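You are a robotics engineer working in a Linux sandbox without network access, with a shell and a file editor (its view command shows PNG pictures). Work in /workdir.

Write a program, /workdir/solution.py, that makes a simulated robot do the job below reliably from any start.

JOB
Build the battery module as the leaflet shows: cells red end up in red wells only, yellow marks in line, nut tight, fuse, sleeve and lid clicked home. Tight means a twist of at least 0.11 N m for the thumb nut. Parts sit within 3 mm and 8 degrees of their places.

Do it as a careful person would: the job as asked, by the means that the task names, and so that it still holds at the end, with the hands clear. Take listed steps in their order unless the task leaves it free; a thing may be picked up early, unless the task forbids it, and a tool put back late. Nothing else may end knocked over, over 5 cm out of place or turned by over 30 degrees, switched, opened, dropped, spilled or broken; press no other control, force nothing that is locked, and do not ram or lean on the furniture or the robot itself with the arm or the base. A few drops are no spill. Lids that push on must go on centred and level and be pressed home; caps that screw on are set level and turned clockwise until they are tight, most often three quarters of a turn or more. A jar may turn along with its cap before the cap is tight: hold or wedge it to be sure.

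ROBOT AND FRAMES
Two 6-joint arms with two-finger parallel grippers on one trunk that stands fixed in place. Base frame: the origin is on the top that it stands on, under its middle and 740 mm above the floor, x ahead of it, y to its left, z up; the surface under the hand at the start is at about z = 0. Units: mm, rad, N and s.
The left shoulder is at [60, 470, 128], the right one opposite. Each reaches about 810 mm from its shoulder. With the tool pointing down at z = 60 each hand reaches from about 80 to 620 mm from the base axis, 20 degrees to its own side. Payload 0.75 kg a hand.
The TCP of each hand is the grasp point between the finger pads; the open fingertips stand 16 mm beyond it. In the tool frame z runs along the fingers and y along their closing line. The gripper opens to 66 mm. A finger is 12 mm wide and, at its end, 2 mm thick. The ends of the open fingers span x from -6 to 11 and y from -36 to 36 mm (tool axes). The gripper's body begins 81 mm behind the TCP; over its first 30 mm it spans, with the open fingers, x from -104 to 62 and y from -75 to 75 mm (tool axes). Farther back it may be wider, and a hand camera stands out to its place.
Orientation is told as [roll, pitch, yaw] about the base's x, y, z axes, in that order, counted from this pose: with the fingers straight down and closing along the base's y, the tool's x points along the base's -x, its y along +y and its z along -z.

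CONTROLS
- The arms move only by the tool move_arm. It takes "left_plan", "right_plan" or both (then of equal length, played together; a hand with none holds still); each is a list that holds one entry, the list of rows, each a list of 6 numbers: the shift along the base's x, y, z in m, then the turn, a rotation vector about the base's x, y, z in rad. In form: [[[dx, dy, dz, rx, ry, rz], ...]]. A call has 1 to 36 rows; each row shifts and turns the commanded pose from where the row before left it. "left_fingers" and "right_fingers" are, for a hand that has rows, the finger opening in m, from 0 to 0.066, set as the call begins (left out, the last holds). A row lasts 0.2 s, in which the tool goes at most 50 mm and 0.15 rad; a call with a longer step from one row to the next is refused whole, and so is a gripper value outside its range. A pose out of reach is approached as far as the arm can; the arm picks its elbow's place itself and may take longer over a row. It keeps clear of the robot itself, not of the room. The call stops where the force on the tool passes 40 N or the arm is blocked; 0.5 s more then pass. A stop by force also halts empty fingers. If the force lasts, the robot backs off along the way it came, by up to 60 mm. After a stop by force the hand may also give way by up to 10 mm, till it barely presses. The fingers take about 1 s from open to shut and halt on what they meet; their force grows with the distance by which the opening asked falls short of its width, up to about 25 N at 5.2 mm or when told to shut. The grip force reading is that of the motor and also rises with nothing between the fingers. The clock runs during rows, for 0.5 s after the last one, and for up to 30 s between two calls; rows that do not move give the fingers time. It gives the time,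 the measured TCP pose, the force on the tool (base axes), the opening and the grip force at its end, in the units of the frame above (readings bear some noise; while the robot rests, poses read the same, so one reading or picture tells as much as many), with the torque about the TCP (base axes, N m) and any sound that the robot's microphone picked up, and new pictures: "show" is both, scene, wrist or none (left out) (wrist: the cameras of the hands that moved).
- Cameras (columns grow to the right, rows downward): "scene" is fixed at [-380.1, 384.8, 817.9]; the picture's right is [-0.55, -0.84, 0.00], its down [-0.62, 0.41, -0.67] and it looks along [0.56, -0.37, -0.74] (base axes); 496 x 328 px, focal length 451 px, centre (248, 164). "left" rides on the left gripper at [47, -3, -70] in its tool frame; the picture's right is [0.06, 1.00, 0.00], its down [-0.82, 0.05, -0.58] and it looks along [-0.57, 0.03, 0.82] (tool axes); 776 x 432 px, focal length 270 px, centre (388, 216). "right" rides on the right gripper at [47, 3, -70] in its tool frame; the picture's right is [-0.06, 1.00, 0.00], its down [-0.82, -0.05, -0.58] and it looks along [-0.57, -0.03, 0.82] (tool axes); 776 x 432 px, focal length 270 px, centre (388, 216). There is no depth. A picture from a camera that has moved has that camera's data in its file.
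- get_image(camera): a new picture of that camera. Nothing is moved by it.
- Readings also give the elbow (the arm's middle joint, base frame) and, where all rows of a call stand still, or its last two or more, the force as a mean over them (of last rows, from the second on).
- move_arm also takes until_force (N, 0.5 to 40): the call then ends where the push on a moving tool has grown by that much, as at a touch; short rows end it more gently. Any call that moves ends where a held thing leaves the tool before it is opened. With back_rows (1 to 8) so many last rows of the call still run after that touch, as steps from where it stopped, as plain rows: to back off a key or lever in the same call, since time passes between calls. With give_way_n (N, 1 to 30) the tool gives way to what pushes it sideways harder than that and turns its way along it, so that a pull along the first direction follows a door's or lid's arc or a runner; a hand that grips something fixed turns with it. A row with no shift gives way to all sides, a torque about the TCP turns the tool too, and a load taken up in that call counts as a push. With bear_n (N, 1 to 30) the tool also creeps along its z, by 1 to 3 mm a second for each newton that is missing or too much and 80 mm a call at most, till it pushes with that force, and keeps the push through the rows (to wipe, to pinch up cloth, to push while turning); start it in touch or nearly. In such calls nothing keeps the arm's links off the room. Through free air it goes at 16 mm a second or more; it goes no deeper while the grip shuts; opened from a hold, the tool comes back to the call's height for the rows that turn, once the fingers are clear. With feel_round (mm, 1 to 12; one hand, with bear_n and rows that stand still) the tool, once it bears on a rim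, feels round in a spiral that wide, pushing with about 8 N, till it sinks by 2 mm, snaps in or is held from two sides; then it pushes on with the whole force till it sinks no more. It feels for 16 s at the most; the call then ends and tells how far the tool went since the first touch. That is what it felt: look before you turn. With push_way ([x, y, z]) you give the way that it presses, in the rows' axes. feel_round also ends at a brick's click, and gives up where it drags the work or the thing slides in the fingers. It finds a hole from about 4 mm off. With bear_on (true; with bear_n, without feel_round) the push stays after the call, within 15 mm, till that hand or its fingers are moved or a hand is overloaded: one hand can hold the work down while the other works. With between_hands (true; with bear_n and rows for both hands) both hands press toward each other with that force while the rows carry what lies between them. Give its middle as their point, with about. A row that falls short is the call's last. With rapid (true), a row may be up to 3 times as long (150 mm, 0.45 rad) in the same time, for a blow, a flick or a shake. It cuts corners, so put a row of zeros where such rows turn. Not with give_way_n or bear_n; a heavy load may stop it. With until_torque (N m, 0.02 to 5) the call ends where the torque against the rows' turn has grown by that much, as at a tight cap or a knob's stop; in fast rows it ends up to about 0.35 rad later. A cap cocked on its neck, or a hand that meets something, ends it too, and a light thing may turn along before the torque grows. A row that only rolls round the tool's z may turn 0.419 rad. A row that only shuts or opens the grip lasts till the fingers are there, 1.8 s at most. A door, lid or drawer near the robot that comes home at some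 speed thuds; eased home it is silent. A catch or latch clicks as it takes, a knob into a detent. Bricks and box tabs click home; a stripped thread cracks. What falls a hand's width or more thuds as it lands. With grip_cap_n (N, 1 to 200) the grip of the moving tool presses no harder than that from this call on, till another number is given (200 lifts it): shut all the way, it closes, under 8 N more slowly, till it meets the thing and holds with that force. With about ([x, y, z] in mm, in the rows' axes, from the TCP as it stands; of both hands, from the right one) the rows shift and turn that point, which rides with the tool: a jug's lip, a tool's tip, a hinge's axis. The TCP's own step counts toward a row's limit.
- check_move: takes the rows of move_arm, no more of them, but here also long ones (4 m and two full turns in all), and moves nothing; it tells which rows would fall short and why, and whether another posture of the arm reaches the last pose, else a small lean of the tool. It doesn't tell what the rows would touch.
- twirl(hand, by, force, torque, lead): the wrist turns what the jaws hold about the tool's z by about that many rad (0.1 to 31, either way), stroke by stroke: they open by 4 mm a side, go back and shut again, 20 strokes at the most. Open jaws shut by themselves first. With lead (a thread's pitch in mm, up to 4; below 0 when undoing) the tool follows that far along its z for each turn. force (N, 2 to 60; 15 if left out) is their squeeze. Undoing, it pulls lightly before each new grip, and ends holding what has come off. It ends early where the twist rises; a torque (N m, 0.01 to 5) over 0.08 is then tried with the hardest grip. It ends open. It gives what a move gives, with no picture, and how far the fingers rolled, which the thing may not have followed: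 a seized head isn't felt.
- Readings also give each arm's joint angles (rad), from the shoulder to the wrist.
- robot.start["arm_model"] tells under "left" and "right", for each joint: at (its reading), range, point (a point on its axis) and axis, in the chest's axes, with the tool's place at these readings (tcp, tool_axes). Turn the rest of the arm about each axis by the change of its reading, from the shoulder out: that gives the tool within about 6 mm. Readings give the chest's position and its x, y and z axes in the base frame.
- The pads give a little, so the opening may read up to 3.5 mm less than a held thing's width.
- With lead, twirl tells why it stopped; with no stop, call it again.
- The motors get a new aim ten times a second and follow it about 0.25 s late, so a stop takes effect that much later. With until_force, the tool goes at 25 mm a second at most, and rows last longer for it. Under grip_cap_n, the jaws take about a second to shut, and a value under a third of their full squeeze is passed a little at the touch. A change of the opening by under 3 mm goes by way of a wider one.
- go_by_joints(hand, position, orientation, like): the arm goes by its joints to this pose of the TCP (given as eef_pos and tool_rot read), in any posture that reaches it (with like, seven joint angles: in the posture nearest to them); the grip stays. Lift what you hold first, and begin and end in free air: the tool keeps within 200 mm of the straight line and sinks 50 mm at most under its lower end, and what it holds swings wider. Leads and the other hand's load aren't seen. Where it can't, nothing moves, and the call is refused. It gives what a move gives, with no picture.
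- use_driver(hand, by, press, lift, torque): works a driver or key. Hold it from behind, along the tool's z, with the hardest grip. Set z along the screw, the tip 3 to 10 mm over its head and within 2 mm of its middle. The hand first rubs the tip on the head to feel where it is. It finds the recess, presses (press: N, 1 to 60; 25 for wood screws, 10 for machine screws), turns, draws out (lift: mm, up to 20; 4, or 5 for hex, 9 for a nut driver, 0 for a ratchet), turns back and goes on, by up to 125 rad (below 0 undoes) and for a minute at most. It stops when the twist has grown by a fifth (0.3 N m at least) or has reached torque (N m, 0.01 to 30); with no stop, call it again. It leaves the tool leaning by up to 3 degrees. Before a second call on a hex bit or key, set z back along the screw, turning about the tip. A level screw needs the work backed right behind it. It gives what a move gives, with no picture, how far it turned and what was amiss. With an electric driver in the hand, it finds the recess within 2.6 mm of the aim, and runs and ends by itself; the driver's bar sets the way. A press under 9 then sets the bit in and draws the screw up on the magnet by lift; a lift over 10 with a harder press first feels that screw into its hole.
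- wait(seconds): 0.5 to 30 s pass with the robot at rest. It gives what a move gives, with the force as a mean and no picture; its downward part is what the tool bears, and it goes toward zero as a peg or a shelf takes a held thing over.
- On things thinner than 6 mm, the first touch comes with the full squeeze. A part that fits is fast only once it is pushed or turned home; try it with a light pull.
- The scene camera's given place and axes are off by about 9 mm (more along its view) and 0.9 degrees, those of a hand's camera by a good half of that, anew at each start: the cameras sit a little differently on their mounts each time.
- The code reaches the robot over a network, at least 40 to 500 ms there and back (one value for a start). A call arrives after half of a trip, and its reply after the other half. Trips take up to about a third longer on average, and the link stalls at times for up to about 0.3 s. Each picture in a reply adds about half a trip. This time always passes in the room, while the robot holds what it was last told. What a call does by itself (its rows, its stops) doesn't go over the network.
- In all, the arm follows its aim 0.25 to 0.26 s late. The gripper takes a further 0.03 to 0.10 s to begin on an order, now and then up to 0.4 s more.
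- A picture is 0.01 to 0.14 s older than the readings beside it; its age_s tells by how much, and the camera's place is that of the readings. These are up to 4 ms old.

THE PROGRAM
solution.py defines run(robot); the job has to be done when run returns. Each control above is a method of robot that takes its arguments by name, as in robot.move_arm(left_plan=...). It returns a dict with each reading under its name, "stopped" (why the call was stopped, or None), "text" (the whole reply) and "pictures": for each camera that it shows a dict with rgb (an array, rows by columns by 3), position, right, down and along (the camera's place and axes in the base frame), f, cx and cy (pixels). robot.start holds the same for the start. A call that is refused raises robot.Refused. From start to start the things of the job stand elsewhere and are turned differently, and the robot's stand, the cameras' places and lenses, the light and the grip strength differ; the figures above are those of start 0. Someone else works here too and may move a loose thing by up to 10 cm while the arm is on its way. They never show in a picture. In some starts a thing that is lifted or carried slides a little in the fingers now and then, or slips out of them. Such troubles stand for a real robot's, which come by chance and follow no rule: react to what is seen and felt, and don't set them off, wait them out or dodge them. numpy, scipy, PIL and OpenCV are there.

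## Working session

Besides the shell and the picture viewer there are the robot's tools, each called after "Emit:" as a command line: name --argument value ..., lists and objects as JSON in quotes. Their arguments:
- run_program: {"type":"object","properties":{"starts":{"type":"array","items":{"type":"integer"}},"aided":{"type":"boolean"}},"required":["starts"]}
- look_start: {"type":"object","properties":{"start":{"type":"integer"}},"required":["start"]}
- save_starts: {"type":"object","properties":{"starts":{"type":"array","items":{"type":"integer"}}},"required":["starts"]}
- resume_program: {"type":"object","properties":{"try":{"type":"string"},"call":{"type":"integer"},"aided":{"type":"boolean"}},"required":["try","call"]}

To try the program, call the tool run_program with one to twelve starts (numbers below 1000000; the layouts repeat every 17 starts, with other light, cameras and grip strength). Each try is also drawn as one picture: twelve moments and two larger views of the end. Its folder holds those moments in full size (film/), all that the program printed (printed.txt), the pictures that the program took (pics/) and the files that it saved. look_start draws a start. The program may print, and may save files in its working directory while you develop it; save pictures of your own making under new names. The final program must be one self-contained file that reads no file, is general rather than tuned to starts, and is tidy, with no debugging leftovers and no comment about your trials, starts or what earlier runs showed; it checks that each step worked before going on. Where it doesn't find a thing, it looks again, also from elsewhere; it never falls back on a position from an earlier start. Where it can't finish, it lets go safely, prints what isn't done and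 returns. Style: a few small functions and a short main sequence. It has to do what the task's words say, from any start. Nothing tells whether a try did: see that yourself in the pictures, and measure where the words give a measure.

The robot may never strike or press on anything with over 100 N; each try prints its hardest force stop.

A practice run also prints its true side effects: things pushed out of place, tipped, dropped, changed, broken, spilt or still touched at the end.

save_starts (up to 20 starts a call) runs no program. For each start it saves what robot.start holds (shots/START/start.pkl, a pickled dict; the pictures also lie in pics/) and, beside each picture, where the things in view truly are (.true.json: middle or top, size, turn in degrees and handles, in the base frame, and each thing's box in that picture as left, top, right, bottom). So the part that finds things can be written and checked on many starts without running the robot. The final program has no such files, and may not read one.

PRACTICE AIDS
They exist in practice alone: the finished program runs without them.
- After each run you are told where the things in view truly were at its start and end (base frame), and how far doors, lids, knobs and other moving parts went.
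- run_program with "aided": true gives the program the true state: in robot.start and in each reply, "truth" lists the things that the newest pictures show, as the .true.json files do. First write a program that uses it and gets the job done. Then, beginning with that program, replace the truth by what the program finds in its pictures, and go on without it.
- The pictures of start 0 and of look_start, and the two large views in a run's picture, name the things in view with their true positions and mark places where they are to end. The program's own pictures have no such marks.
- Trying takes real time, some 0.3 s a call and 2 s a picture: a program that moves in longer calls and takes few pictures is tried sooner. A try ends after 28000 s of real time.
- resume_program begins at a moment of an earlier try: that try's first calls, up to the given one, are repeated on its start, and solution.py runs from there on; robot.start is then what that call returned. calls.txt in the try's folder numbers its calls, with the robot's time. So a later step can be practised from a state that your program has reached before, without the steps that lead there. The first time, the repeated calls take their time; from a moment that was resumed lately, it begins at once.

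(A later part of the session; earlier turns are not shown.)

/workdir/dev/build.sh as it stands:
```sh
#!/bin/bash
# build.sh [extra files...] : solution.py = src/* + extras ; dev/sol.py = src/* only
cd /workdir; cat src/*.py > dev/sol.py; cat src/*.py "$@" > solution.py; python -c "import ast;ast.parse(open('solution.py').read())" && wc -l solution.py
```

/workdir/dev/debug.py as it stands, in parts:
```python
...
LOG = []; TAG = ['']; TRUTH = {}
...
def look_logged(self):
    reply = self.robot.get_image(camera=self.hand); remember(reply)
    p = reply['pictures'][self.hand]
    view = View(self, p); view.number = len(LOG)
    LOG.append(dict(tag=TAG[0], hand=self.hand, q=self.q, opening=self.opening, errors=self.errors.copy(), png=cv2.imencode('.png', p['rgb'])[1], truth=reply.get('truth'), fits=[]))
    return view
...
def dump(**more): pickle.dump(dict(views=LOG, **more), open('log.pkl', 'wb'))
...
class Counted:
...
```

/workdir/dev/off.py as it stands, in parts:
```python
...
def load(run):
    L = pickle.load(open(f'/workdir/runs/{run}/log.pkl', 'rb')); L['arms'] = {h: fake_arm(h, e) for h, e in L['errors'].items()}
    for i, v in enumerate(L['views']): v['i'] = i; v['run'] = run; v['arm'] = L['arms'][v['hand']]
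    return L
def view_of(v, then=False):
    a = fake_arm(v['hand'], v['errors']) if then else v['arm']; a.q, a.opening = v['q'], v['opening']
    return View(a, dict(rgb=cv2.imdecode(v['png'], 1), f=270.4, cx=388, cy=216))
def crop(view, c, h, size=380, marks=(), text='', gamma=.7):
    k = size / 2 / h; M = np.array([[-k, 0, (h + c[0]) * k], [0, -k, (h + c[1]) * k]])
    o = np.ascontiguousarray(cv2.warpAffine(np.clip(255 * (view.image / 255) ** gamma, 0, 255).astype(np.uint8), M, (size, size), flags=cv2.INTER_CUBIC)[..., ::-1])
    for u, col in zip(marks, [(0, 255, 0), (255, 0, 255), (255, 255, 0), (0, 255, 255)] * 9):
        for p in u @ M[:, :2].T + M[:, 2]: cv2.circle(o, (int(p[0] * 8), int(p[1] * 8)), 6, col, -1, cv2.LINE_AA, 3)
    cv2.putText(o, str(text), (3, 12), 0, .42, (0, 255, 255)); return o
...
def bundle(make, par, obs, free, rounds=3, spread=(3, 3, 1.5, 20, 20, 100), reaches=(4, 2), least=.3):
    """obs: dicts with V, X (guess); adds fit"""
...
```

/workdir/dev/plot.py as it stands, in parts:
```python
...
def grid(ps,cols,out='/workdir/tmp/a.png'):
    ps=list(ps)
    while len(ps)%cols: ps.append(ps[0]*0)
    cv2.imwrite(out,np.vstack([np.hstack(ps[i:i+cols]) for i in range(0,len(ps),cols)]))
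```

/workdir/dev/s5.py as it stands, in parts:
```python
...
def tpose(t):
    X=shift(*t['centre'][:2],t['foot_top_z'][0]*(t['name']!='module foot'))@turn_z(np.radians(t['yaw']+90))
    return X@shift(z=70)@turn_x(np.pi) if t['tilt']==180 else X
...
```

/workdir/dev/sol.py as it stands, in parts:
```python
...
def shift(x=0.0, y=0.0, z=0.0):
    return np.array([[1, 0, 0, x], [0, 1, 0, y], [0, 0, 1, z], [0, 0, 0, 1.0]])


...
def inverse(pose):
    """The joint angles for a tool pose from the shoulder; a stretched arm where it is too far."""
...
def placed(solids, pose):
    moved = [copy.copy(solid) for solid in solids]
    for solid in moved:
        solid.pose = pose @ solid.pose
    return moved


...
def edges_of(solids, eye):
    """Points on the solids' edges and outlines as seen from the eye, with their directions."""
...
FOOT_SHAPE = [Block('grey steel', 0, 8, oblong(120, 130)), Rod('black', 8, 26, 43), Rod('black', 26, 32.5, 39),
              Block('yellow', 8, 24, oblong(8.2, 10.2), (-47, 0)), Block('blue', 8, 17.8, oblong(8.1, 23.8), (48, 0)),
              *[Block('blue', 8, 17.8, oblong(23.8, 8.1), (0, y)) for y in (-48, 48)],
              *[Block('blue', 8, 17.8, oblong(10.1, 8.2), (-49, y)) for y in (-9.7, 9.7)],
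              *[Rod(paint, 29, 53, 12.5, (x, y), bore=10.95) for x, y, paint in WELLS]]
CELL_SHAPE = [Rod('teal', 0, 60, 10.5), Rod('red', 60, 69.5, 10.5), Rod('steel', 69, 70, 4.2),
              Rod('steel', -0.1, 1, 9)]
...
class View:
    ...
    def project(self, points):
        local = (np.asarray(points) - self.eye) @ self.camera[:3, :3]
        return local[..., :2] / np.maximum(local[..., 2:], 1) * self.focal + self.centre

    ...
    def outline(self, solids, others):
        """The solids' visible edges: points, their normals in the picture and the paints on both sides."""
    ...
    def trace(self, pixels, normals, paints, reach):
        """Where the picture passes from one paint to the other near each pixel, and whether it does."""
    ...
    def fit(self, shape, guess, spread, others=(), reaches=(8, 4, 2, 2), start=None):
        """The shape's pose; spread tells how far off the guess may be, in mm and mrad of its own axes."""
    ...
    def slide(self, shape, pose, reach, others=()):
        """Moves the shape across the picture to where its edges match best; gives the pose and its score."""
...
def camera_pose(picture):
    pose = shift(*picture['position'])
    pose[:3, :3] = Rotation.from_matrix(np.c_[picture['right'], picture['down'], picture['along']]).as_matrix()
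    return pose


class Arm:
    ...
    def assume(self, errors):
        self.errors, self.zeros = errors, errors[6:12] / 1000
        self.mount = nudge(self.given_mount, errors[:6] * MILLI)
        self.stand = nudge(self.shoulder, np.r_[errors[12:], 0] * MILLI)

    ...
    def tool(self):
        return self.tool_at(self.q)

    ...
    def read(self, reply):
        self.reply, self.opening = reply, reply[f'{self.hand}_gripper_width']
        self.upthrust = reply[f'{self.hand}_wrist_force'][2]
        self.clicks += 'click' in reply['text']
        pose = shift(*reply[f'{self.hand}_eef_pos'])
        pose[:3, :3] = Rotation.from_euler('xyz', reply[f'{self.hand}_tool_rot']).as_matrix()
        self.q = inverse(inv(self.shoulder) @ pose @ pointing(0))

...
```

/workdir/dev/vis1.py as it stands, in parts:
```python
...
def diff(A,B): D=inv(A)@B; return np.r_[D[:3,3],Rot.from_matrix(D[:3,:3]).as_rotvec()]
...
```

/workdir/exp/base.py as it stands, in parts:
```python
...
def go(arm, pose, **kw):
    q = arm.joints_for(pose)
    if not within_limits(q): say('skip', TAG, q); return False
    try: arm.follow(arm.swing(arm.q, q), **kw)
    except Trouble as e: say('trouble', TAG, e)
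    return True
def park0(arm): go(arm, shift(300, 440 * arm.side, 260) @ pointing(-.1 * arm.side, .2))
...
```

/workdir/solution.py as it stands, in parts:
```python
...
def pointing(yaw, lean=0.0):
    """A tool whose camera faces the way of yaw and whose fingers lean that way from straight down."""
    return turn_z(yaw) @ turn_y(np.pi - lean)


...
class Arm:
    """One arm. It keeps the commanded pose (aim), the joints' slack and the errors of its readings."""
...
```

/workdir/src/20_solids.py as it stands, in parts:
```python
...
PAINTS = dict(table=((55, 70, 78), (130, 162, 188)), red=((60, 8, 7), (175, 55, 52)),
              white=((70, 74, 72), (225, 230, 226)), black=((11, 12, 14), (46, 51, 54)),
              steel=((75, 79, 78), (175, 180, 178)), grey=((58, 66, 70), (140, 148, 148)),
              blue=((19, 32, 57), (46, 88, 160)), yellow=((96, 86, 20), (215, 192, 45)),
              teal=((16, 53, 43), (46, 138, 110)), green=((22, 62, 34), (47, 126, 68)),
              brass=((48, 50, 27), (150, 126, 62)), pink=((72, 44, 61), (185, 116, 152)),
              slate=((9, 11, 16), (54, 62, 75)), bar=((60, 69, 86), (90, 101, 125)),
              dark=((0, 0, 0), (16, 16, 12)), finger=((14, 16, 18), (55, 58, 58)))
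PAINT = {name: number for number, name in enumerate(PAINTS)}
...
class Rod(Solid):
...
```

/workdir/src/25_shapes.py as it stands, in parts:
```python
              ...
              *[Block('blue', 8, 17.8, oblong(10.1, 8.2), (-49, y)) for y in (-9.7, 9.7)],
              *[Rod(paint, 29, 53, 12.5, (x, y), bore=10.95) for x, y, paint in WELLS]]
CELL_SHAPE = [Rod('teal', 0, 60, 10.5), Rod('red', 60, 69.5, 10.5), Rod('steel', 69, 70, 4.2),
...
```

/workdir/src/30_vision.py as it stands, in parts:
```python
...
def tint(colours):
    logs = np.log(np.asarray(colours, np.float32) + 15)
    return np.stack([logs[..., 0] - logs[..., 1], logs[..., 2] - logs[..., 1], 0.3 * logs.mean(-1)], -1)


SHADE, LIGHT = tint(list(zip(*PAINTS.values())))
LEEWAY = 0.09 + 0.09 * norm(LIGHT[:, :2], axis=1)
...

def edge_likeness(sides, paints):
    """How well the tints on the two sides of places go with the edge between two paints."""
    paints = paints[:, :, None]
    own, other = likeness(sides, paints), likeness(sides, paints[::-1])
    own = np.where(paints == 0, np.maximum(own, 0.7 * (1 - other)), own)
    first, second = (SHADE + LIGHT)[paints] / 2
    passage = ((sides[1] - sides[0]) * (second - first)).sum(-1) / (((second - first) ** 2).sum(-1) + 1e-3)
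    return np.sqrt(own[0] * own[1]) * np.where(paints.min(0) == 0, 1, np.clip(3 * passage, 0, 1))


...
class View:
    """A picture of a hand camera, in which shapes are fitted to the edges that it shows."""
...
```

```bash
cd /workdir/dev && cat > s6.py <<'E'
from off import *
L=load('012_start0'); V=L['views']; P=[]
for i in (24,25,28,31,35,36):
    v=V[i]; view=view_of(v)
    fits=v['fits'] or V[i-1]['fits']
    X=[f for f in fits if f[0]=='CELL'][0][2]
    if not v['fits']: X=view.tool@inv(view_of(V[i-1]).tool)@X
    A=view.project(edges_of(placed(CELL_SHAPE,X),view.eye)[0])
    P.append(crop(view,(A.min(0)+A.max(0))/2,(A.max(0)-A.min(0)).max()/2+14,400,[],i))
grid(P,3)
E
python s6.py; cat plot.py; cat s5.py
```

```text
import numpy as np,cv2
def panel(series,w=330,h=200,title=''):
    im=np.full((h,w,3),255,np.uint8)
    X=np.concatenate([np.array(s[0],float) for s in series]); Y=np.concatenate([np.array(s[1],float) for s in series])
    x0,x1,y0,y1=X.min(),X.max()+1e-9,Y.min(),Y.max()+1e-9
    cols=[(200,0,0),(0,0,220),(0,150,0),(0,150,200),(150,0,150),(0,0,0)]
    for k,s in enumerate(series):
        P=np.c_[8+(np.array(s[0])-x0)/(x1-x0)*(w-16),h-8-(np.array(s[1])-y0)/(y1-y0)*(h-28)].astype(np.int32)
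        if len(s)<3: cv2.polylines(im,[P],False,cols[k%6],1,cv2.LINE_AA)
        for p in P: cv2.circle(im,tuple(map(int,p)),1,cols[k%6],-1)
    cv2.putText(im,f'{title} x[{x0:.3g},{x1:.3g}] y[{y0:.3g},{y1:.3g}]',(3,12),0,.38,(0,0,0),1); cv2.rectangle(im,(0,0),(w-1,h-1),(150,150,150))
    return im
def grid(ps,cols,out='/workdir/tmp/a.png'):
    ps=list(ps)
    while len(ps)%cols: ps.append(ps[0]*0)
    cv2.imwrite(out,np.vstack([np.hstack(ps[i:i+cols]) for i in range(0,len(ps),cols)]))
from off import *
SH={'link plate':PLATE_SHAPE,'control board':BOARD_SHAPE,'module lid':LID_SHAPE,'contact pillar':PILLAR_SHAPE,'thumb nut':NUT_SHAPE,'pink fuse':FUSE_SHAPE,'module sleeve':SLEEVE_SHAPE,'battery cell':CELL_SHAPE,'module foot':FOOT_SHAPE}
def tpose(t):
    X=shift(*t['centre'][:2],t['foot_top_z'][0]*(t['name']!='module foot'))@turn_z(np.radians(t['yaw']+90))
    return X@shift(z=70)@turn_x(np.pi) if t['tilt']==180 else X
if __name__=='__main__':
  C={}; names=list(PAINTS)
  for run in ('009_start0','009_start12','009_start7','008_start13','008_start8'):
    L=load(run)
    for v in L['views'][::2]:
        V=view_of(v); C.setdefault(('rawtable',run[-4:]+v['hand'][0]),[]).append((cv2.imdecode(v['png'],1).reshape(-1,3).mean(0)/V.image.reshape(-1,3).astype(float).mean(0)*PAINTS['table'])[None])
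        for t in v['truth']:
            if t['name'] not in SH or t['tilt'] not in(0,180) or norm(V.eye-t['centre'])>330: continue
            m=SH[t['name']]; f=V.fit(m,tpose(t),np.array([4,4,2,20,20,100]),reaches=(6,2))
            if f.share<.7 or f.count<25: continue
            S=placed(m,f.pose); A=V.project(edges_of(S,V.eye)[0]); px=np.random.uniform(A.min(0),A.max(0),(1200,2)); px=px[V.frames(px)]
            if not len(px): continue
            P=np.array([cast(S+V.fingers,V.eye,V.rays(px+d))[1] for d in([1.5,0],[-1.5,0],[0,1.5],[0,-1.5])]); ok=(P==P[0]).all(0); col=sample(V.image,px[None])[0]
            for p in set(P[0][ok]): C.setdefault((names[p],t['name'].split()[-1] if names[p] not in('table','finger') else ''),[]).append(col[ok&(P[0]==p)][:60])
  C={k:np.vstack(v) for k,v in C.items()}; pickle.dump(C,open('../tmp/col.pkl','wb'))
  for k in sorted(C):
    c=C[k]; c=c[np.argsort(c.sum(1))]; n=len(c); T=tint(c)
    print(k,n,*[np.median(c[int(n*a):int(n*b)+1],0).astype(int) for a,b in((0,.1),(.4,.6),(.9,1))],'sd',(T.std(0)*100).astype(int))
```

View /workdir/tmp/a.png

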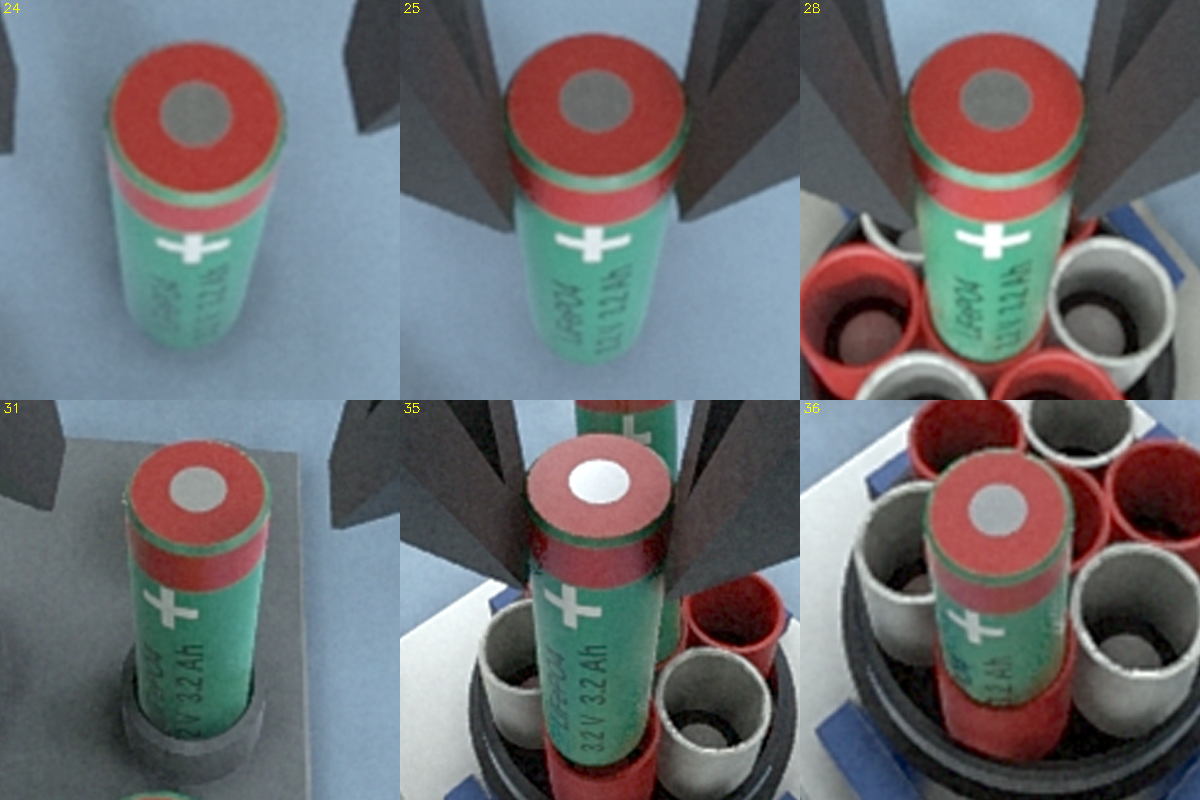

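```bash
cd /workdir/dev && cat >> off.py <<'E'

def judged(view, shape, X, others=(), size=400, text='', reach=2, pad=14):
    """green: edge found within 1 px; magenta: not"""
    S = placed(shape, X); P, n, paints = view.outline(S, view.fingers + list(others)); U = view.project(P)
    A = np.clip(view.project(edges_of(S, view.eye)[0]), 0, [776, 432])
    if len(U): t, found = view.trace(U, n, paints, reach); good = found & (norm(t - U, axis=1) < 1)
    else: good = np.zeros(0, bool)
    return crop(view, (A.min(0) + A.max(0)) / 2, (A.max(0) - A.min(0)).max() / 2 + pad, size, [U[good], U[~good]], f'{text} {good.mean():.2f} n{good.sum()}')
E
cat > s6.py <<'E'
from off import *
L=load('012_start0'); V=L['views']; P=[]
for i in (24,25,27,31,34,36):
    v=V[i]; view=view_of(v)
    g,X=[f for f in v['fits'] if f[0]=='CELL'][0][1:3]
    P.append(judged(view,CELL_SHAPE,X,placed(FOOT_SHAPE,shift(231,-49.5)),text=i))
grid(P,3)
E
python s6.py
```

```text
(no output)
```

View /workdir/tmp/a.png

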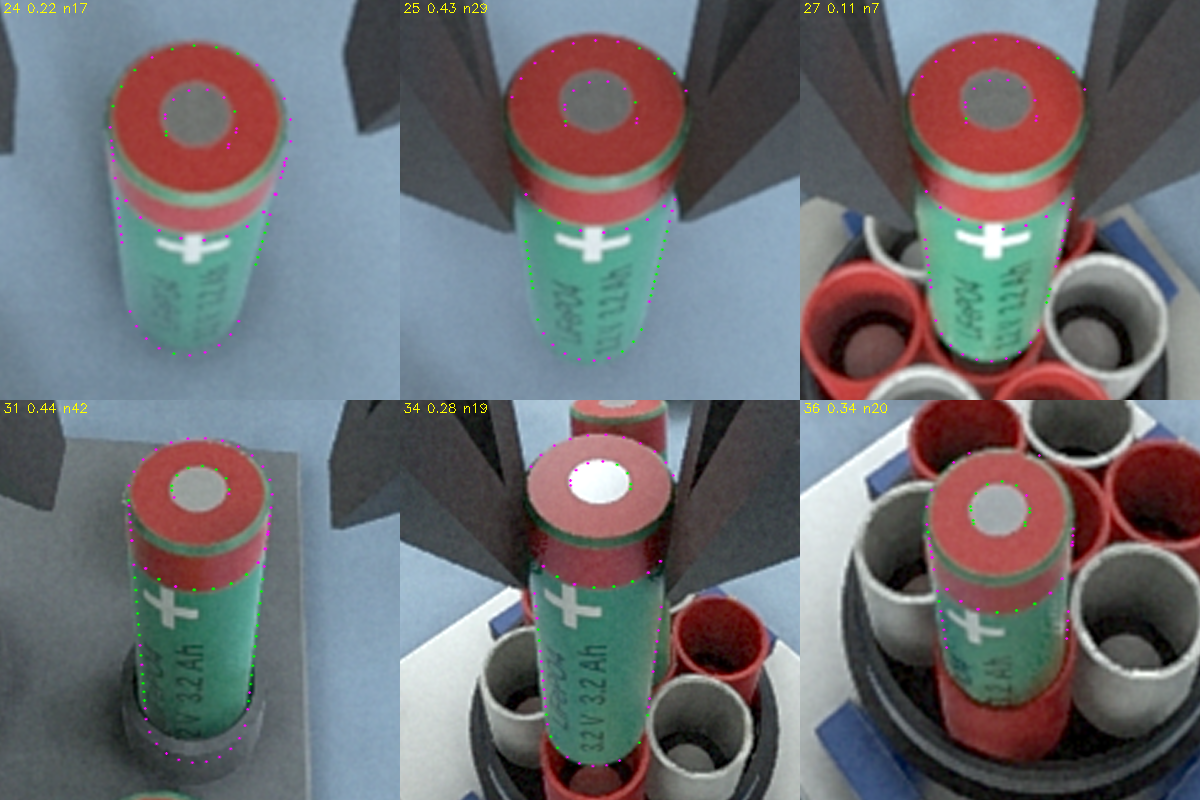

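```bash
cd /workdir && python - <<'E'
import re
s=open('src/30_vision.py').read()
a=s.index("SHADE, LIGHT = tint"); b=s.index("def edge_likeness")
s=s[:a]+'''def likeness_table(shade, light):
    """For all tints, how well they go with a paint in any light and with some gloss on it."""
    tints, table = TINT_CORNER + TINT_STEP * np.indices(TINT_SIZE).reshape(3, -1).T, 0
    for gloss, mirrored in itertools.product((0, 0.1, 0.22, 0.36), ((130, 162, 188), (250, 250, 250))):
        known = tint((1 - gloss) * np.geomspace(shade, light, 7) + gloss * np.array(mirrored))
        gaps = (cdist(tints, known) / (0.08 + 0.08 * norm(known[:, :2], axis=1))).min(1)
        table = np.maximum(table, (1 - 1.5 * gloss) * np.exp(-0.5 * gaps ** 2))
    return table.reshape(TINT_SIZE)


TINT_CORNER, TINT_STEP, TINT_SIZE = np.float32([-1.4, -1.6, 0.8]), 0.04, (75, 65, 24)
LIKENESS = np.float32([likeness_table(*paint) for paint in PAINTS.values()])
MEAN_TINTS = tint(list(PAINTS.values())).mean(1)


def likeness(tints, paints):
    cells = np.clip((tints - TINT_CORNER) / TINT_STEP + 0.5, 0, np.float32(TINT_SIZE) - 1).astype(int)
    return LIKENESS[paints, cells[..., 0], cells[..., 1], cells[..., 2]]


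'''+s[b:]
s=s.replace("first, second = (SHADE + LIGHT)[paints] / 2","first, second = MEAN_TINTS[paints]")
open('src/30_vision.py','w').write(s)
s=open('src/20_solids.py').read()
s=s.replace("dark=((0, 0, 0), (16, 16, 12))","dark=((1, 1, 1), (16, 16, 12))").replace("teal=((16, 53, 43), (46, 138, 110))","teal=((16, 53, 43), (52, 156, 120))")
open('src/20_solids.py','w').write(s)
s=open('dev/debug.py').read()
s=s.replace("""    view = View(self, p); view.number = len(LOG)
    LOG.append(dict(""","""    self.q = inverse(inv(self.shoulder) @ camera_pose(p) @ inv(self.given_mount))
    view = View(self, p); view.number = len(LOG)
    LOG.append(dict(f=p['f'], mount=self.given_mount, """)
open('dev/debug.py','w').write(s)
s=open('dev/off.py').read()
s=s.replace("a.q, a.opening = v['q'], v['opening']","a.q, a.opening = v['q'], v['opening']\n    if 'mount' in v: a.given_mount = v['mount']; a.assume(a.errors)").replace("f=270.4","f=v.get('f', 270.4)")
open('dev/off.py','w').write(s)
E
cat start0/pics/000_right.json | head -c 600; cd dev; cat > s6.py <<'E'
import time; t=time.time()
from off import *
print(time.time()-t)
L=load('012_start0'); V=L['views']; obs=[]
F=placed(FOOT_SHAPE,shift(231,-49.5))
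for i in (23,24,25,26,27,30,31,32,33,34,36,37,38,39,40,41,44,45):
    v=V[i]; view=view_of(v)
    g,X=[f for f in v['fits'] if f[0]=='CELL'][0][1:3]
    obs.append(dict(V=view,X=X,others=F,i=i,spread=(3,3,2,40,40,10)))
def make(p): return [Rod('teal',0,p['h'],p['r']),Rod('red',p['b0'],p['b1'],p['r']+.02),Rod('red',68,p['h']+.05,p['rd']),Rod('steel',69,p['h']+.1,p['rb'])]
par=bundle(make,dict(r=10.5,h=69.9,b0=60,b1=68.3,rd=9.9,rb=4.2),obs,['r','b0','b1','rd','rb'],4,reaches=(4,2))
grid([judged(o['V'],make(par),o['fit'].pose,F,text=o['i']) for o in obs if o['i'] in (24,25,27,31,34,36)],3)
E
python s6.py
```

```text
{"position": [239.2, -15.7, 290.3], "right": [0.0511, 0.9985, -0.0224], "down": [0.8236, -0.0295, 0.5664], "along": [0.5648, -0.0473, -0.8239], "f": 270.4, "cx": 388.0, "cy": 216.0, "age_s": 0.078}1.871347188949585
share [0.69, 0.77, 0.66, 0.6, 0.62, 0.74, 0.75, 0.68, 0.55, 0.57, 0.57, 0.54, 0.73, 0.66, 0.65, 0.64, 0.66, 0.63]
{'r': 10.75, 'h': 69.9, 'b0': 60.42, 'b1': 68.96, 'rd': 9.66, 'rb': 4.2}
```

View /workdir/tmp/a.png

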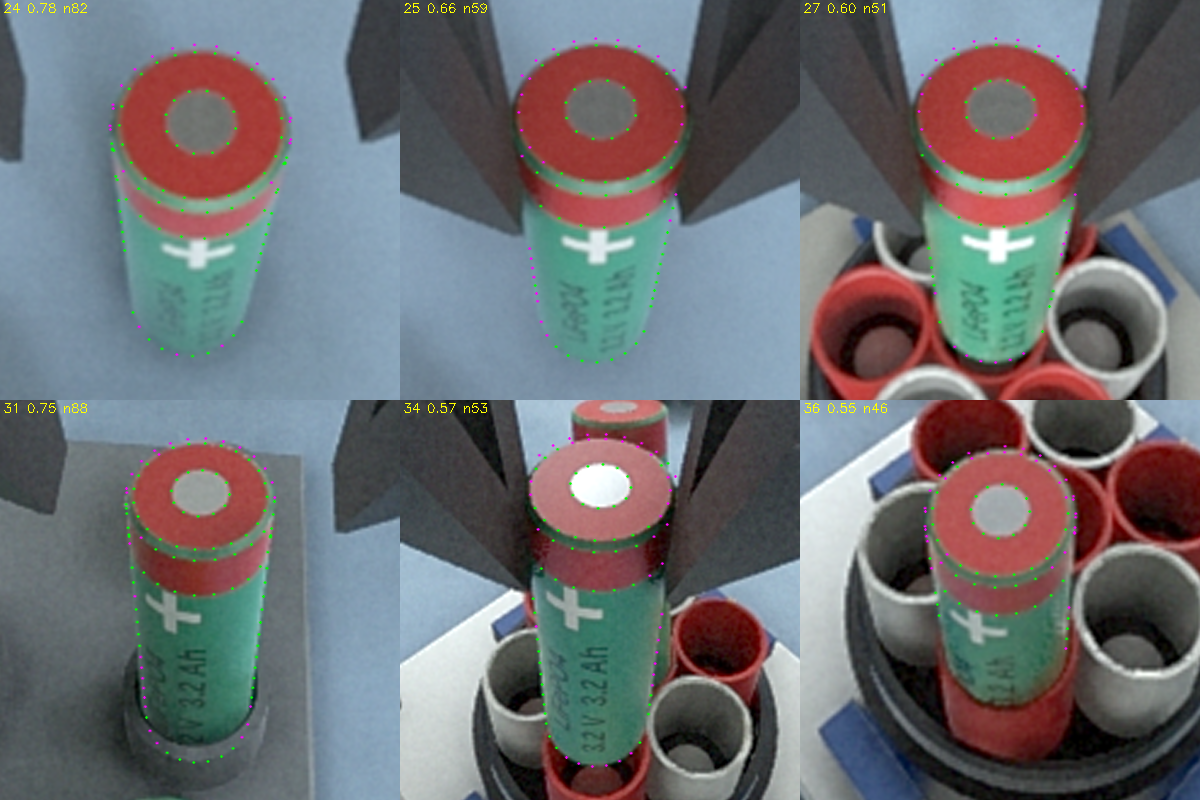

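```bash
cd /workdir/dev; cat > s6.py <<'E'
from off import *
from s5 import tpose
L=load('012_start0'); V=L['views']; obs=[]
F=placed(FOOT_SHAPE,shift(231,-49.5))
for i in (23,24,25,26,27,30,31,32,33,34,36,37,38,39,40,41,44,45):
    v=V[i]; view=view_of(v)
    g,X=[f for f in v['fits'] if f[0]=='CELL'][0][1:3]
    obs.append(dict(V=view,X=X,others=F,i=i,spread=(3,3,2,40,40,10)))
def make(p): return [Rod('teal',p['l'],p['h'],10.5),Rod('red teal',p['b0'],p['b1'],10.52),Rod('teal red',68,69.9,p['rd']),Rod('steel',69,70,p['rb']),Rod('teal steel',0,2,p['rs'])]
par=dict(l=1,h=69,b0=60,b1=68.3,rd=9.6,rb=4.2,rs=9)
for run in ('009_start0','009_start12'):
  for v in load(run)['views']:
    view=view_of(v)
    for t in v['truth']:
        if t['name']=='battery cell' and t['tilt']==180 and norm(view.eye-t['centre'])<190:
            X=view.slide(make(par),shift(-4)@tpose(t),12)[0]
            if view.fit(make(par),X,np.array([3,3,2,40,40,10])).count>30: obs.append(dict(V=view,X=X,i=-1,spread=(3,3,2,20,20,10)))
par=bundle(make,par,obs,['l','h','b0','b1','rd','rb','rs'],4,reaches=(4,2))
grid([judged(o['V'],make(par),o['fit'].pose,o.get('others',[]),text=o['i'],size=330) for o in [o for o in obs if o['i'] in (25,27,34)]+[o for o in obs if o['i']<0][:5]],4)
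E
python s6.py
```

```text
share [0.76, 0.82, 0.73, 0.66, 0.71, 0.82, 0.81, 0.83, 0.72, 0.73, 0.63, 0.64, 0.8, 0.72, 0.66, 0.64, 0.73, 0.75, 0.54, 0.98, 0.66, 0.71, 0.45, 0.34, 0.37, 0.56, 0.39, 0.31, 0.22]
{'l': 0.73, 'h': 68.77, 'b0': 60.37, 'b1': 68.81, 'rd': 9.52, 'rb': 4.13, 'rs': 8.79}
```

View /workdir/tmp/a.png

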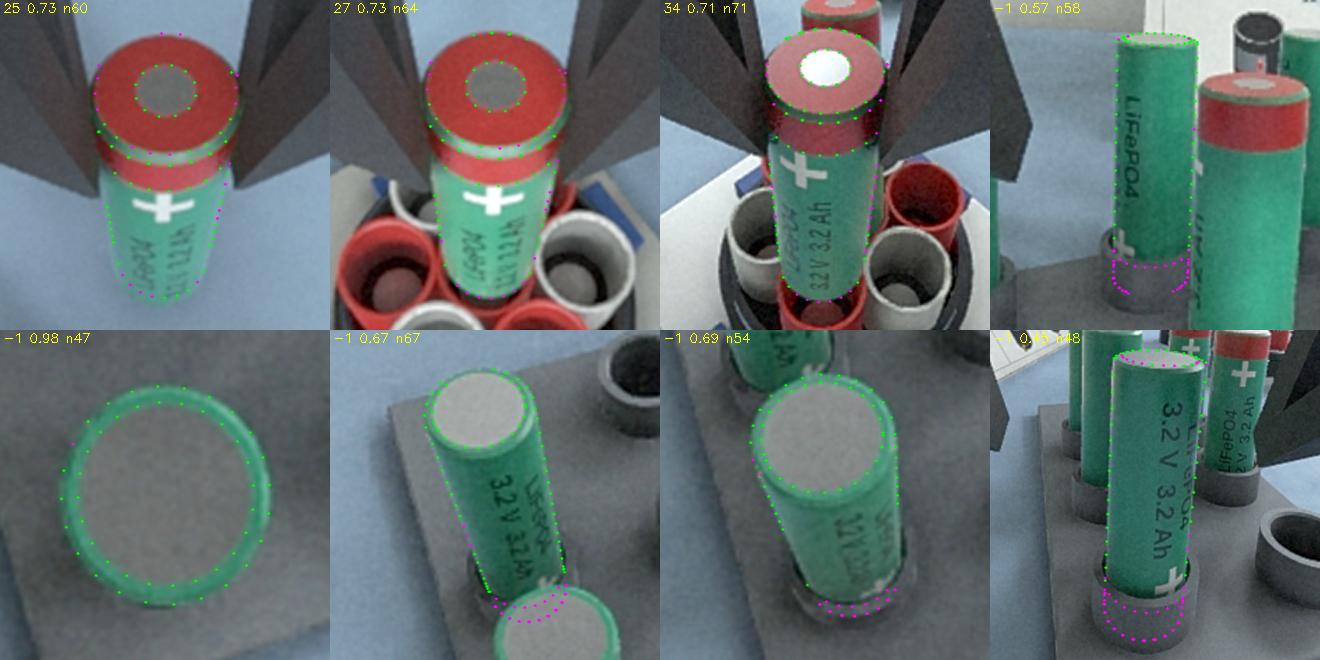

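```bash
cd /workdir && python - <<'E'
s=open('src/25_shapes.py').read()
a=s.index("CELL_SHAPE"); b=s.index("PLATE_SHAPE")
s=s[:a]+"""CELL_SHAPE = [Rod('teal', 0.8, 68.7, 10.5), Rod('red teal', 60.4, 68.8, 10.52), Rod('teal red', 68, 69.9, 9.5),
              Rod('steel', 69, 70, 4.15), Rod('teal steel', 0, 2, 8.8)]
"""+s[b:]
s=s.replace("Rod(paint, 29, 53","Rod(paint, 29, 53")
open('src/25_shapes.py','w').write(s)
E
cat > exp/e5.py <<'E'
import numpy as np
def run(robot):
    h = 'right' if robot.start['right_gripper_width'] < 30 else 'left'
    def show(r): print(r['clock'], r[h+'_eef_pos'], r[h+'_tool_rot'], r[h+'_wrist_force'], r[h+'_gripper_width'], [(k, v) for k, v in r.items() if not k.startswith(('left', 'right', 'chest')) and k not in ('clock','text','pictures','truth')])
    show(robot.start)
    r = robot.move_arm(**{h+'_plan': [[[0]*6]*3]}, bear_n=6, feel_round=5, push_way=[0,0,-1], show='wrist'); show(r); print(r['text'][:300])
    r = robot.move_arm(**{h+'_plan': [[[0]*6]*3]}); show(r)
E
cp exp/e5.py solution.py; sed -n '74,78p;145,147p' runs/012_start0/calls.txt | cut -c1-150
```

```text
74 129.4 s move_arm
75 130.6 s move_arm
76 131.7 s move_arm
77 132.9 s move_arm
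78 134.3 s move_arm
145 234.4 s move_arm
146 235.6 s move_arm
147 236.8 s move_arm
```

Emit:
resume_program --try "012_start0" --call 75

```text
start 0: the program ran to its end; ended at 150 s after 2 calls; force stops 0; side effects: mod cell is still touched; picture: runs/013_start0/film.png
truly, at the start (base frame, mm): battery cell middle [82.0, 242.0, 35.0], turned -32.0 degrees; battery cell middle [245.0, 208.0, 43.0], turned -58.0 degrees; battery cell middle [263.0, 278.0, 43.0], turned -58.0 degrees; battery cell middle [272.0, 166.0, 43.0], turned -58.0 degrees; battery cell middle [316.0, 193.0, 43.0], turned -58.0 degrees; battery cell middle [105.0, 27.0, 35.0], turned -120.0 degrees; battery cell middle [289.0, 236.0, 43.0], turned -58.0 degrees; link plate middle [76.0, -181.0, 25.0], turned 12.0 degrees; contact pillar middle [181.0, -215.0, 8.0], turned 57.0 degrees; contact pillar middle [343.0, 54.0, 8.0], turned 147.0 degrees; control board middle [304.0, -422.0, 8.0], turned -164.0 degrees; pink fuse middle [443.0, -184.0, 12.0], turned -112.0 degrees; module sleeve middle [329.0, -214.0, 68.0], turned -82.0 degrees; module lid middle [388.0, -405.0, 8.0], turned 49.0 degrees; module foot middle [231.0, -50.0, 31.0], turned -90.0 degrees; cell board middle [281.0, 201.0, 11.0], turned -58.0 degrees
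truly, at the end (base frame, mm): battery cell middle [82.0, 242.0, 35.0], turned -32.0 degrees; battery cell middle [245.0, 208.0, 43.0], turned -58.0 degrees; battery cell middle [263.0, 278.0, 43.0], turned -58.0 degrees; battery cell middle [272.0, 166.0, 43.0], turned -58.0 degrees; battery cell middle [316.0, 193.0, 43.0], turned -58.0 degrees; battery cell middle [236.0, -43.0, 88.0], turned -107.0 degrees; battery cell middle [289.0, 236.0, 43.0], turned -58.0 degrees; link plate middle [76.0, -181.0, 25.0], turned 12.0 degrees; contact pillar middle [181.0, -215.0, 8.0], turned 57.0 degrees; contact pillar middle [343.0, 54.0, 8.0], turned 147.0 degrees; control board middle [304.0, -422.0, 8.0], turned -164.0 degrees; pink fuse middle [443.0, -184.0, 12.0], turned -112.0 degrees; module sleeve middle [329.0, -214.0, 68.0], turned -82.0 degrees; module lid middle [388.0, -405.0, 8.0], turned 49.0 degrees; module foot middle [231.0, -50.0, 30.0], turned -90.0 degrees; cell board middle [281.0, 201.0, 11.0], turned -58.0 degrees
130.6 [242.2, -61.5, 125.9] [0.054, 0.091, 1.035] [0.6, 2.0, 4.3] 19.9 [('stopped', None), ('arm_model', {'left': {'at': [0.85364, -0.04625, 0.0, 1.39731, 0.00401, 1.8113, 0.85312], 'range': [[-3.05433, 3.05433], [-1.81514, 1.22173], [0.0, 0.0], [0.03491, 3.10669], [-3.05433, 3.05433], [-1.8326, 2.19911], [-3.05433, 3.05433]], 'point': [[60.0, 470.0, -48.0], [60.0, 470.0, 0.0], [60.0, 470.0, 0.0], [90.0, 435.6, 302.5], [218.3, 288.5, 346.1], [282.4, 215.0, 367.9], [280.7, 216.4, 263.2]], 'axis': [[0.0, 0.0, -1.0], [0.7536, 0.6573, 0.0], [0.0, 0.0, 0.0], [0.7536, 0.6573, 0.0], [-0.6415, 0.7355, -0.2181], [0.7542, 0.6566, -0.0038], [0.0165, -0.0131, 0.9998]], 'slides': [False, False, False, False, False, False, False], 'tcp': [279.2, 217.6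, 168.2], 'tool_axes': [[-0.9999, 0.0004, 0.0157], [0.0006, 0.9999, 0.0131], [-0.0157, 0.0131, -0.9998]]}, 'right': {'at': [1.10444, 0.6079, 0.0, 0.69499, 0.00192, 1.86296, 1.09502], 'range': [[-3.05433, 3.05433], [-1.81514, 1.22173], [0.0, 0.0], [0.03491, 3.10669], [-3.05433, 3.05433], [-1.8326, 2.19911], [-3.05433, 3.05433]], 'point': [[60.0, -470.0, -48.0], [60.0, -470.0, 0.0], [60.0, -470.0, 0.0], [159.0, -273.3, 212.3], [245.8, -101.0, 265.2], [289.1, -14.9, 291.6], [287.8, -17.1, 186.9]], 'axis': [[0.0, 0.0, 1.0], [-0.8932, 0.4497, 0.0], [0.0, 0.0, 0.0], [-0.8932, 0.4497, 0.0], [0.4336, 0.8614, 0.2646], [-0.8934, 0.4492, 0.0018], [-0.0126, -0.021, -0.9997]], 'slides': [False, False, False, False, False, False, False], 'tcp': [286.7, -19.1, 92.0], 'tool_axes': [[-0.9999, -0.0089, 0.012], [-0.0092, 0.9997, -0.0209], [-0.0118, -0.021, -0.9997]]}})]
147.9 [242.3, -57.7, 122.4] [0.049, 0.075, 1.025] [-0.5, -9.8, 7.4] 19.9 [('stopped', None), ('the right tool went since the first touch', [0.0, 4.8, -3.3])]
clock: 147.9
left_eef_pos: [304.3, 452.4, 254.0]
left_tool_rot: [0.064, -0.298, -0.047]
left_wrist_force: [0.7, -0.3, -0.3]
left_mean force: [0.93, -0.08, 0.24]
left_ft_torque: [-0.03, -0.03, -0.05]
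left_gripper_width: 66.1
left_gripper_force: 0.0
left_joint angles: [0.148, -0.567, 0.0, 2.033, -0.09
149.5 [242.1, -57.4, 122.4] [0.049, 0.075, 1.026] [-0.8, -9.0, 8.8] 19.9 [('stopped', None)]
```

Emit:
resume_program --try "012_start0" --call 146

```text
start 0: the program ran to its end; ended at 251 s after 2 calls; force stops 1, the hardest at 43 N; side effects: mod cell is still touched; picture: runs/014_start0/film.png
truly, at the start (base frame, mm): battery cell middle [82.0, 242.0, 35.0], turned -32.0 degrees; battery cell middle [245.0, 208.0, 43.0], turned -58.0 degrees; battery cell middle [263.0, 278.0, 43.0], turned -58.0 degrees; battery cell middle [272.0, 166.0, 43.0], turned -58.0 degrees; battery cell middle [316.0, 193.0, 43.0], turned -58.0 degrees; battery cell middle [105.0, 27.0, 35.0], turned -120.0 degrees; battery cell middle [289.0, 236.0, 43.0], turned -58.0 degrees; link plate middle [76.0, -181.0, 25.0], turned 12.0 degrees; contact pillar middle [181.0, -215.0, 8.0], turned 57.0 degrees; contact pillar middle [343.0, 54.0, 8.0], turned 147.0 degrees; control board middle [304.0, -422.0, 8.0], turned -164.0 degrees; pink fuse middle [443.0, -184.0, 12.0], turned -112.0 degrees; module sleeve middle [329.0, -214.0, 68.0], turned -82.0 degrees; module lid middle [388.0, -405.0, 8.0], turned 49.0 degrees; module foot middle [231.0, -50.0, 31.0], turned -90.0 degrees; cell board middle [281.0, 201.0, 11.0], turned -58.0 degrees
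truly, at the end (base frame, mm): battery cell middle [82.0, 242.0, 35.0], turned -32.0 degrees; battery cell middle [249.0, 205.0, 44.0], turned -56.0 degrees; battery cell middle [263.0, 278.0, 43.0], turned -58.0 degrees; battery cell middle [257.0, -39.0, 60.0], turned -134.0 degrees; battery cell middle [316.0, 193.0, 43.0], turned -58.0 degrees; battery cell middle [198.0, -179.0, 10.0], turned 170.0 degrees; battery cell middle [289.0, 235.0, 43.0], turned -58.0 degrees; link plate middle [76.0, -181.0, 25.0], turned 12.0 degrees; contact pillar middle [181.0, -217.0, 8.0], turned 55.0 degrees; contact pillar middle [343.0, 54.0, 8.0], turned 147.0 degrees; control board middle [304.0, -422.0, 8.0], turned -164.0 degrees; thumb nut middle [119.0, -331.0, 10.0], turned 142.0 degrees; pink fuse middle [443.0, -184.0, 12.0], turned -112.0 degrees; module sleeve middle [329.0, -214.0, 68.0], turned -82.0 degrees; module lid middle [388.0, -405.0, 8.0], turned 49.0 degrees; cell board middle [281.0, 200.0, 11.0], turned -58.0 degrees
232.2 [260.3, 190.6, 95.1] [0.052, -0.058, -1.059] [-1.1, 1.8, 10.0] 0.0 [('stopped', None), ('stops so far', '1, the hardest at 43 N'), ('arm_model', {'left': {'at': [0.85364, -0.04625, 0.0, 1.39731, 0.00401, 1.8113, 0.85312], 'range': [[-3.05433, 3.05433], [-1.81514, 1.22173], [0.0, 0.0], [0.03491, 3.10669], [-3.05433, 3.05433], [-1.8326, 2.19911], [-3.05433, 3.05433]], 'point': [[60.0, 470.0, -48.0], [60.0, 470.0, 0.0], [60.0, 470.0, 0.0], [90.0, 435.6, 302.5], [218.3, 288.5, 346.1], [282.4, 215.0, 367.9], [280.7, 216.4, 263.2]], 'axis': [[0.0, 0.0, -1.0], [0.7536, 0.6573, 0.0], [0.0, 0.0, 0.0], [0.7536, 0.6573, 0.0], [-0.6415, 0.7355, -0.2181], [0.7542, 0.6566, -0.0038], [0.0165, -0.0131, 0.9998]], 'slides': [False, False, False, False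, False, False, False], 'tcp': [279.2, 217.6, 168.2], 'tool_axes': [[-0.9999, 0.0004, 0.0157], [0.0006, 0.9999, 0.0131], [-0.0157, 0.0131, -0.9998]]}, 'right': {'at': [1.10444, 0.6079, 0.0, 0.69499, 0.00192, 1.86296, 1.09502], 'range': [[-3.05433, 3.05433], [-1.81514, 1.22173], [0.0, 0.0], [0.03491, 3.10669], [-3.05433, 3.05433], [-1.8326, 2.19911], [-3.05433, 3.05433]], 'point': [[60.0, -470.0, -48.0], [60.0, -470.0, 0.0], [60.0, -470.0, 0.0], [159.0, -273.3, 212.3], [245.8, -101.0, 265.2], [289.1, -14.9, 291.6], [287.8, -17.1, 186.9]], 'axis': [[0.0, 0.0, 1.0], [-0.8932, 0.4497, 0.0], [0.0, 0.0, 0.0], [-0.8932, 0.4497, 0.0], [0.4336, 0.8614, 0.2646], [-0.8934, 0.4492, 0.0018], [-0.0126, -0.021, -0.9997]], 'slides': [False, False, False, False, False, False, False], 'tcp': [286.7, -19.1, 92.0], 'tool_axes': [[-0.9999, -0.0089, 0.012], [-0.0092, 0.9997, -0.0209], [-0.0118, -0.021, -0.9997]]}})]
249.2 [266.7, 189.5, 94.2] [0.051, -0.054, -1.052] [-3.1, 5.2, 8.9] 0.3 [('stopped', None), ('the left tool went since the first touch', [6.2, -1.0, -0.6]), ('stops so far', '1, the hardest at 43 N')]
clock: 249.2
left_eef_pos: [266.7, 189.5, 94.2]
left_tool_rot: [0.051, -0.054, -1.052]
left_wrist_force: [-3.1, 5.2, 8.9]
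left_mean force: [-0.08, 0.19, 9.04]
left_ft_torque: [0.04, 0.12, -0.05]
left_gripper_width: 0.3
left_gripper_force: 1.1
left_joint angles: [0.962, 0.028, 0.0, 2.002, -0.054, 1.0
250.8 [265.9, 188.4, 94.5] [0.051, -0.054, -1.056] [-2.4, 4.9, 8.3] 0.3 [('stopped', None), ('stops so far', '1, the hardest at 43 N')]
```

```bash
cd /workdir && grep -n "def lower" -A6 runs/012_start0/solution.py; cat exp/e2.py | head -40
cat > exp/e5.py <<'E'
def run(robot):
    robot = Counted(robot); R = []
    for hand, at in (('left', (253, -34, 260)), ('right', (230, -250, 260))):
        arm = Arm(robot, hand); o = Arm(robot, 'right')
        if hand == 'left': park0(o); keep = o
        else: arm = keep
        for d, n, zero in ((2.5, 14, 1), (2.5, 14, 0), (1.4, 14, 1), (.4, 14, 1), (3.6, 10, 1)):
            go(arm, shift(*at) @ shift(z=25) @ pointing(-arm.side)); go(arm, shift(*at) @ pointing(-arm.side)); Z = []
            for k in range(n):
                r = robot.move_arm(**{hand + '_plan': [[[0, 0, -d / 1000, 0, 0, 0]] + [[0] * 6] * zero]}); arm.read(r); arm.aim = shift(z=-d) @ arm.aim
                Z.append(r[hand + '_eef_pos']); R.append((hand, d, zero, arm.q, inverse(arm.aim), r[hand + '_wrist_force'], r[hand + '_ft_torque'], r.get(hand + '_mean force')))
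            Z = np.array(Z); print(hand, d, zero, np.diff(Z[:, 2]), (Z[-1] - Z[0]) / (n - 1) * 10, Z[:, :2].std(0) * 10)
        park0(arm)
    pickle.dump(R, open('R.pkl', 'wb'))
E
dev/build.sh dev/debug.py exp/base.py exp/e5.py
```

```text
860:def lower(arm, level, force, pace=2.5):
861-    """Goes down till the tool is at the level or is borne with the force; gives what is left."""
862-    while arm.tool[2, 3] > level + 0.5 and arm.upthrust < force + 4:
863-        arm.push(-min(pace, arm.tool[2, 3] - level + 0.5) * UP)
864-    return arm.tool[2, 3] - level
865-
866-
def run(robot):
    try:
        arms, foot = calib(robot); rng = np.random.default_rng(2); arm = arms[1]
        for yaw in (-.5, .3, 1.0, 1.6):
            TAG[0] = 'survey'; go(arm, arm.shoulder @ turn_z(yaw) @ shift(370, 0, 130) @ pointing(0, .55)); arm.look()
        def tour(arm, target, near, far, count, room, leans):
            poses = []
            for k in range(4000):
                out = heading(np.array(target) - arm.shoulder[:3, 3])
                T = facing(arm, target, rng.uniform(near, far), out + rng.uniform(-2, 2), rng.uniform(*leans)); q = arm.joints_for(T)
                pts = carry(T, hand_points(66))
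                if within_limits(q) and abs(q[3]) < 1.5 and clearance(pts, true_posts()) > room and pts[:, 2].min() > room and norm(pts[:, :2] - arm.shoulder[:2, 3], axis=1).min() > 115: poses.append(T)
                if len(poses) == count: break
            for T in sorted(poses, key=lambda T: arm.joints_for(T)[5]):
                try: travel_t(arm, T); arm.look()
                except Trouble as e: say(TAG, e)
        TAG[0] = 'wide'; tour(arm, foot[:3, 3] + 30 * UP, 170, 420, 22, 45, (-.2, 1.4))
        for name in ('link plate', 'contact pillar', 'control board', 'thumb nut', 'pink fuse', 'module lid', 'module sleeve'):
            if name not in TRUTH: continue
            t = min(TRUTH[name], key=lambda t: t['centre'][1]); TAG[0] = name; s = max(t['size'])
            tour(arm, t['centre'], 70 + .4 * s, 85 + .7 * s, 3, 14, (.1, .7))
            tour(arm, t['centre'], 70 + .4 * s, 110 + .7 * s, 3, 14, (1.0, 1.3))
            tour(arm, t['centre'], 70 + .4 * s, 110 + .7 * s, 2, 14, (-.7, -.3))
        TAG[0] = 'module foot'; tour(arm, foot[:3, 3] + 30 * UP, 100, 150, 4, 14, (-.5, 1.2))
        travel_t(arm, shift(300, -440, 260) @ pointing(.1, .2)); arm = arms[0]; TAG[0] = 'battery cell'
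        for t in TRUTH['battery cell'][:3]: tour(arm, t['centre'], 100, 150, 2, 16, (-.5, 1.2))
    except Exception: traceback.print_exc(file=sys.stdout)
    dump(errors={a.hand: a.errors for a in arms}, truth=TRUTH)
985 solution.py
```

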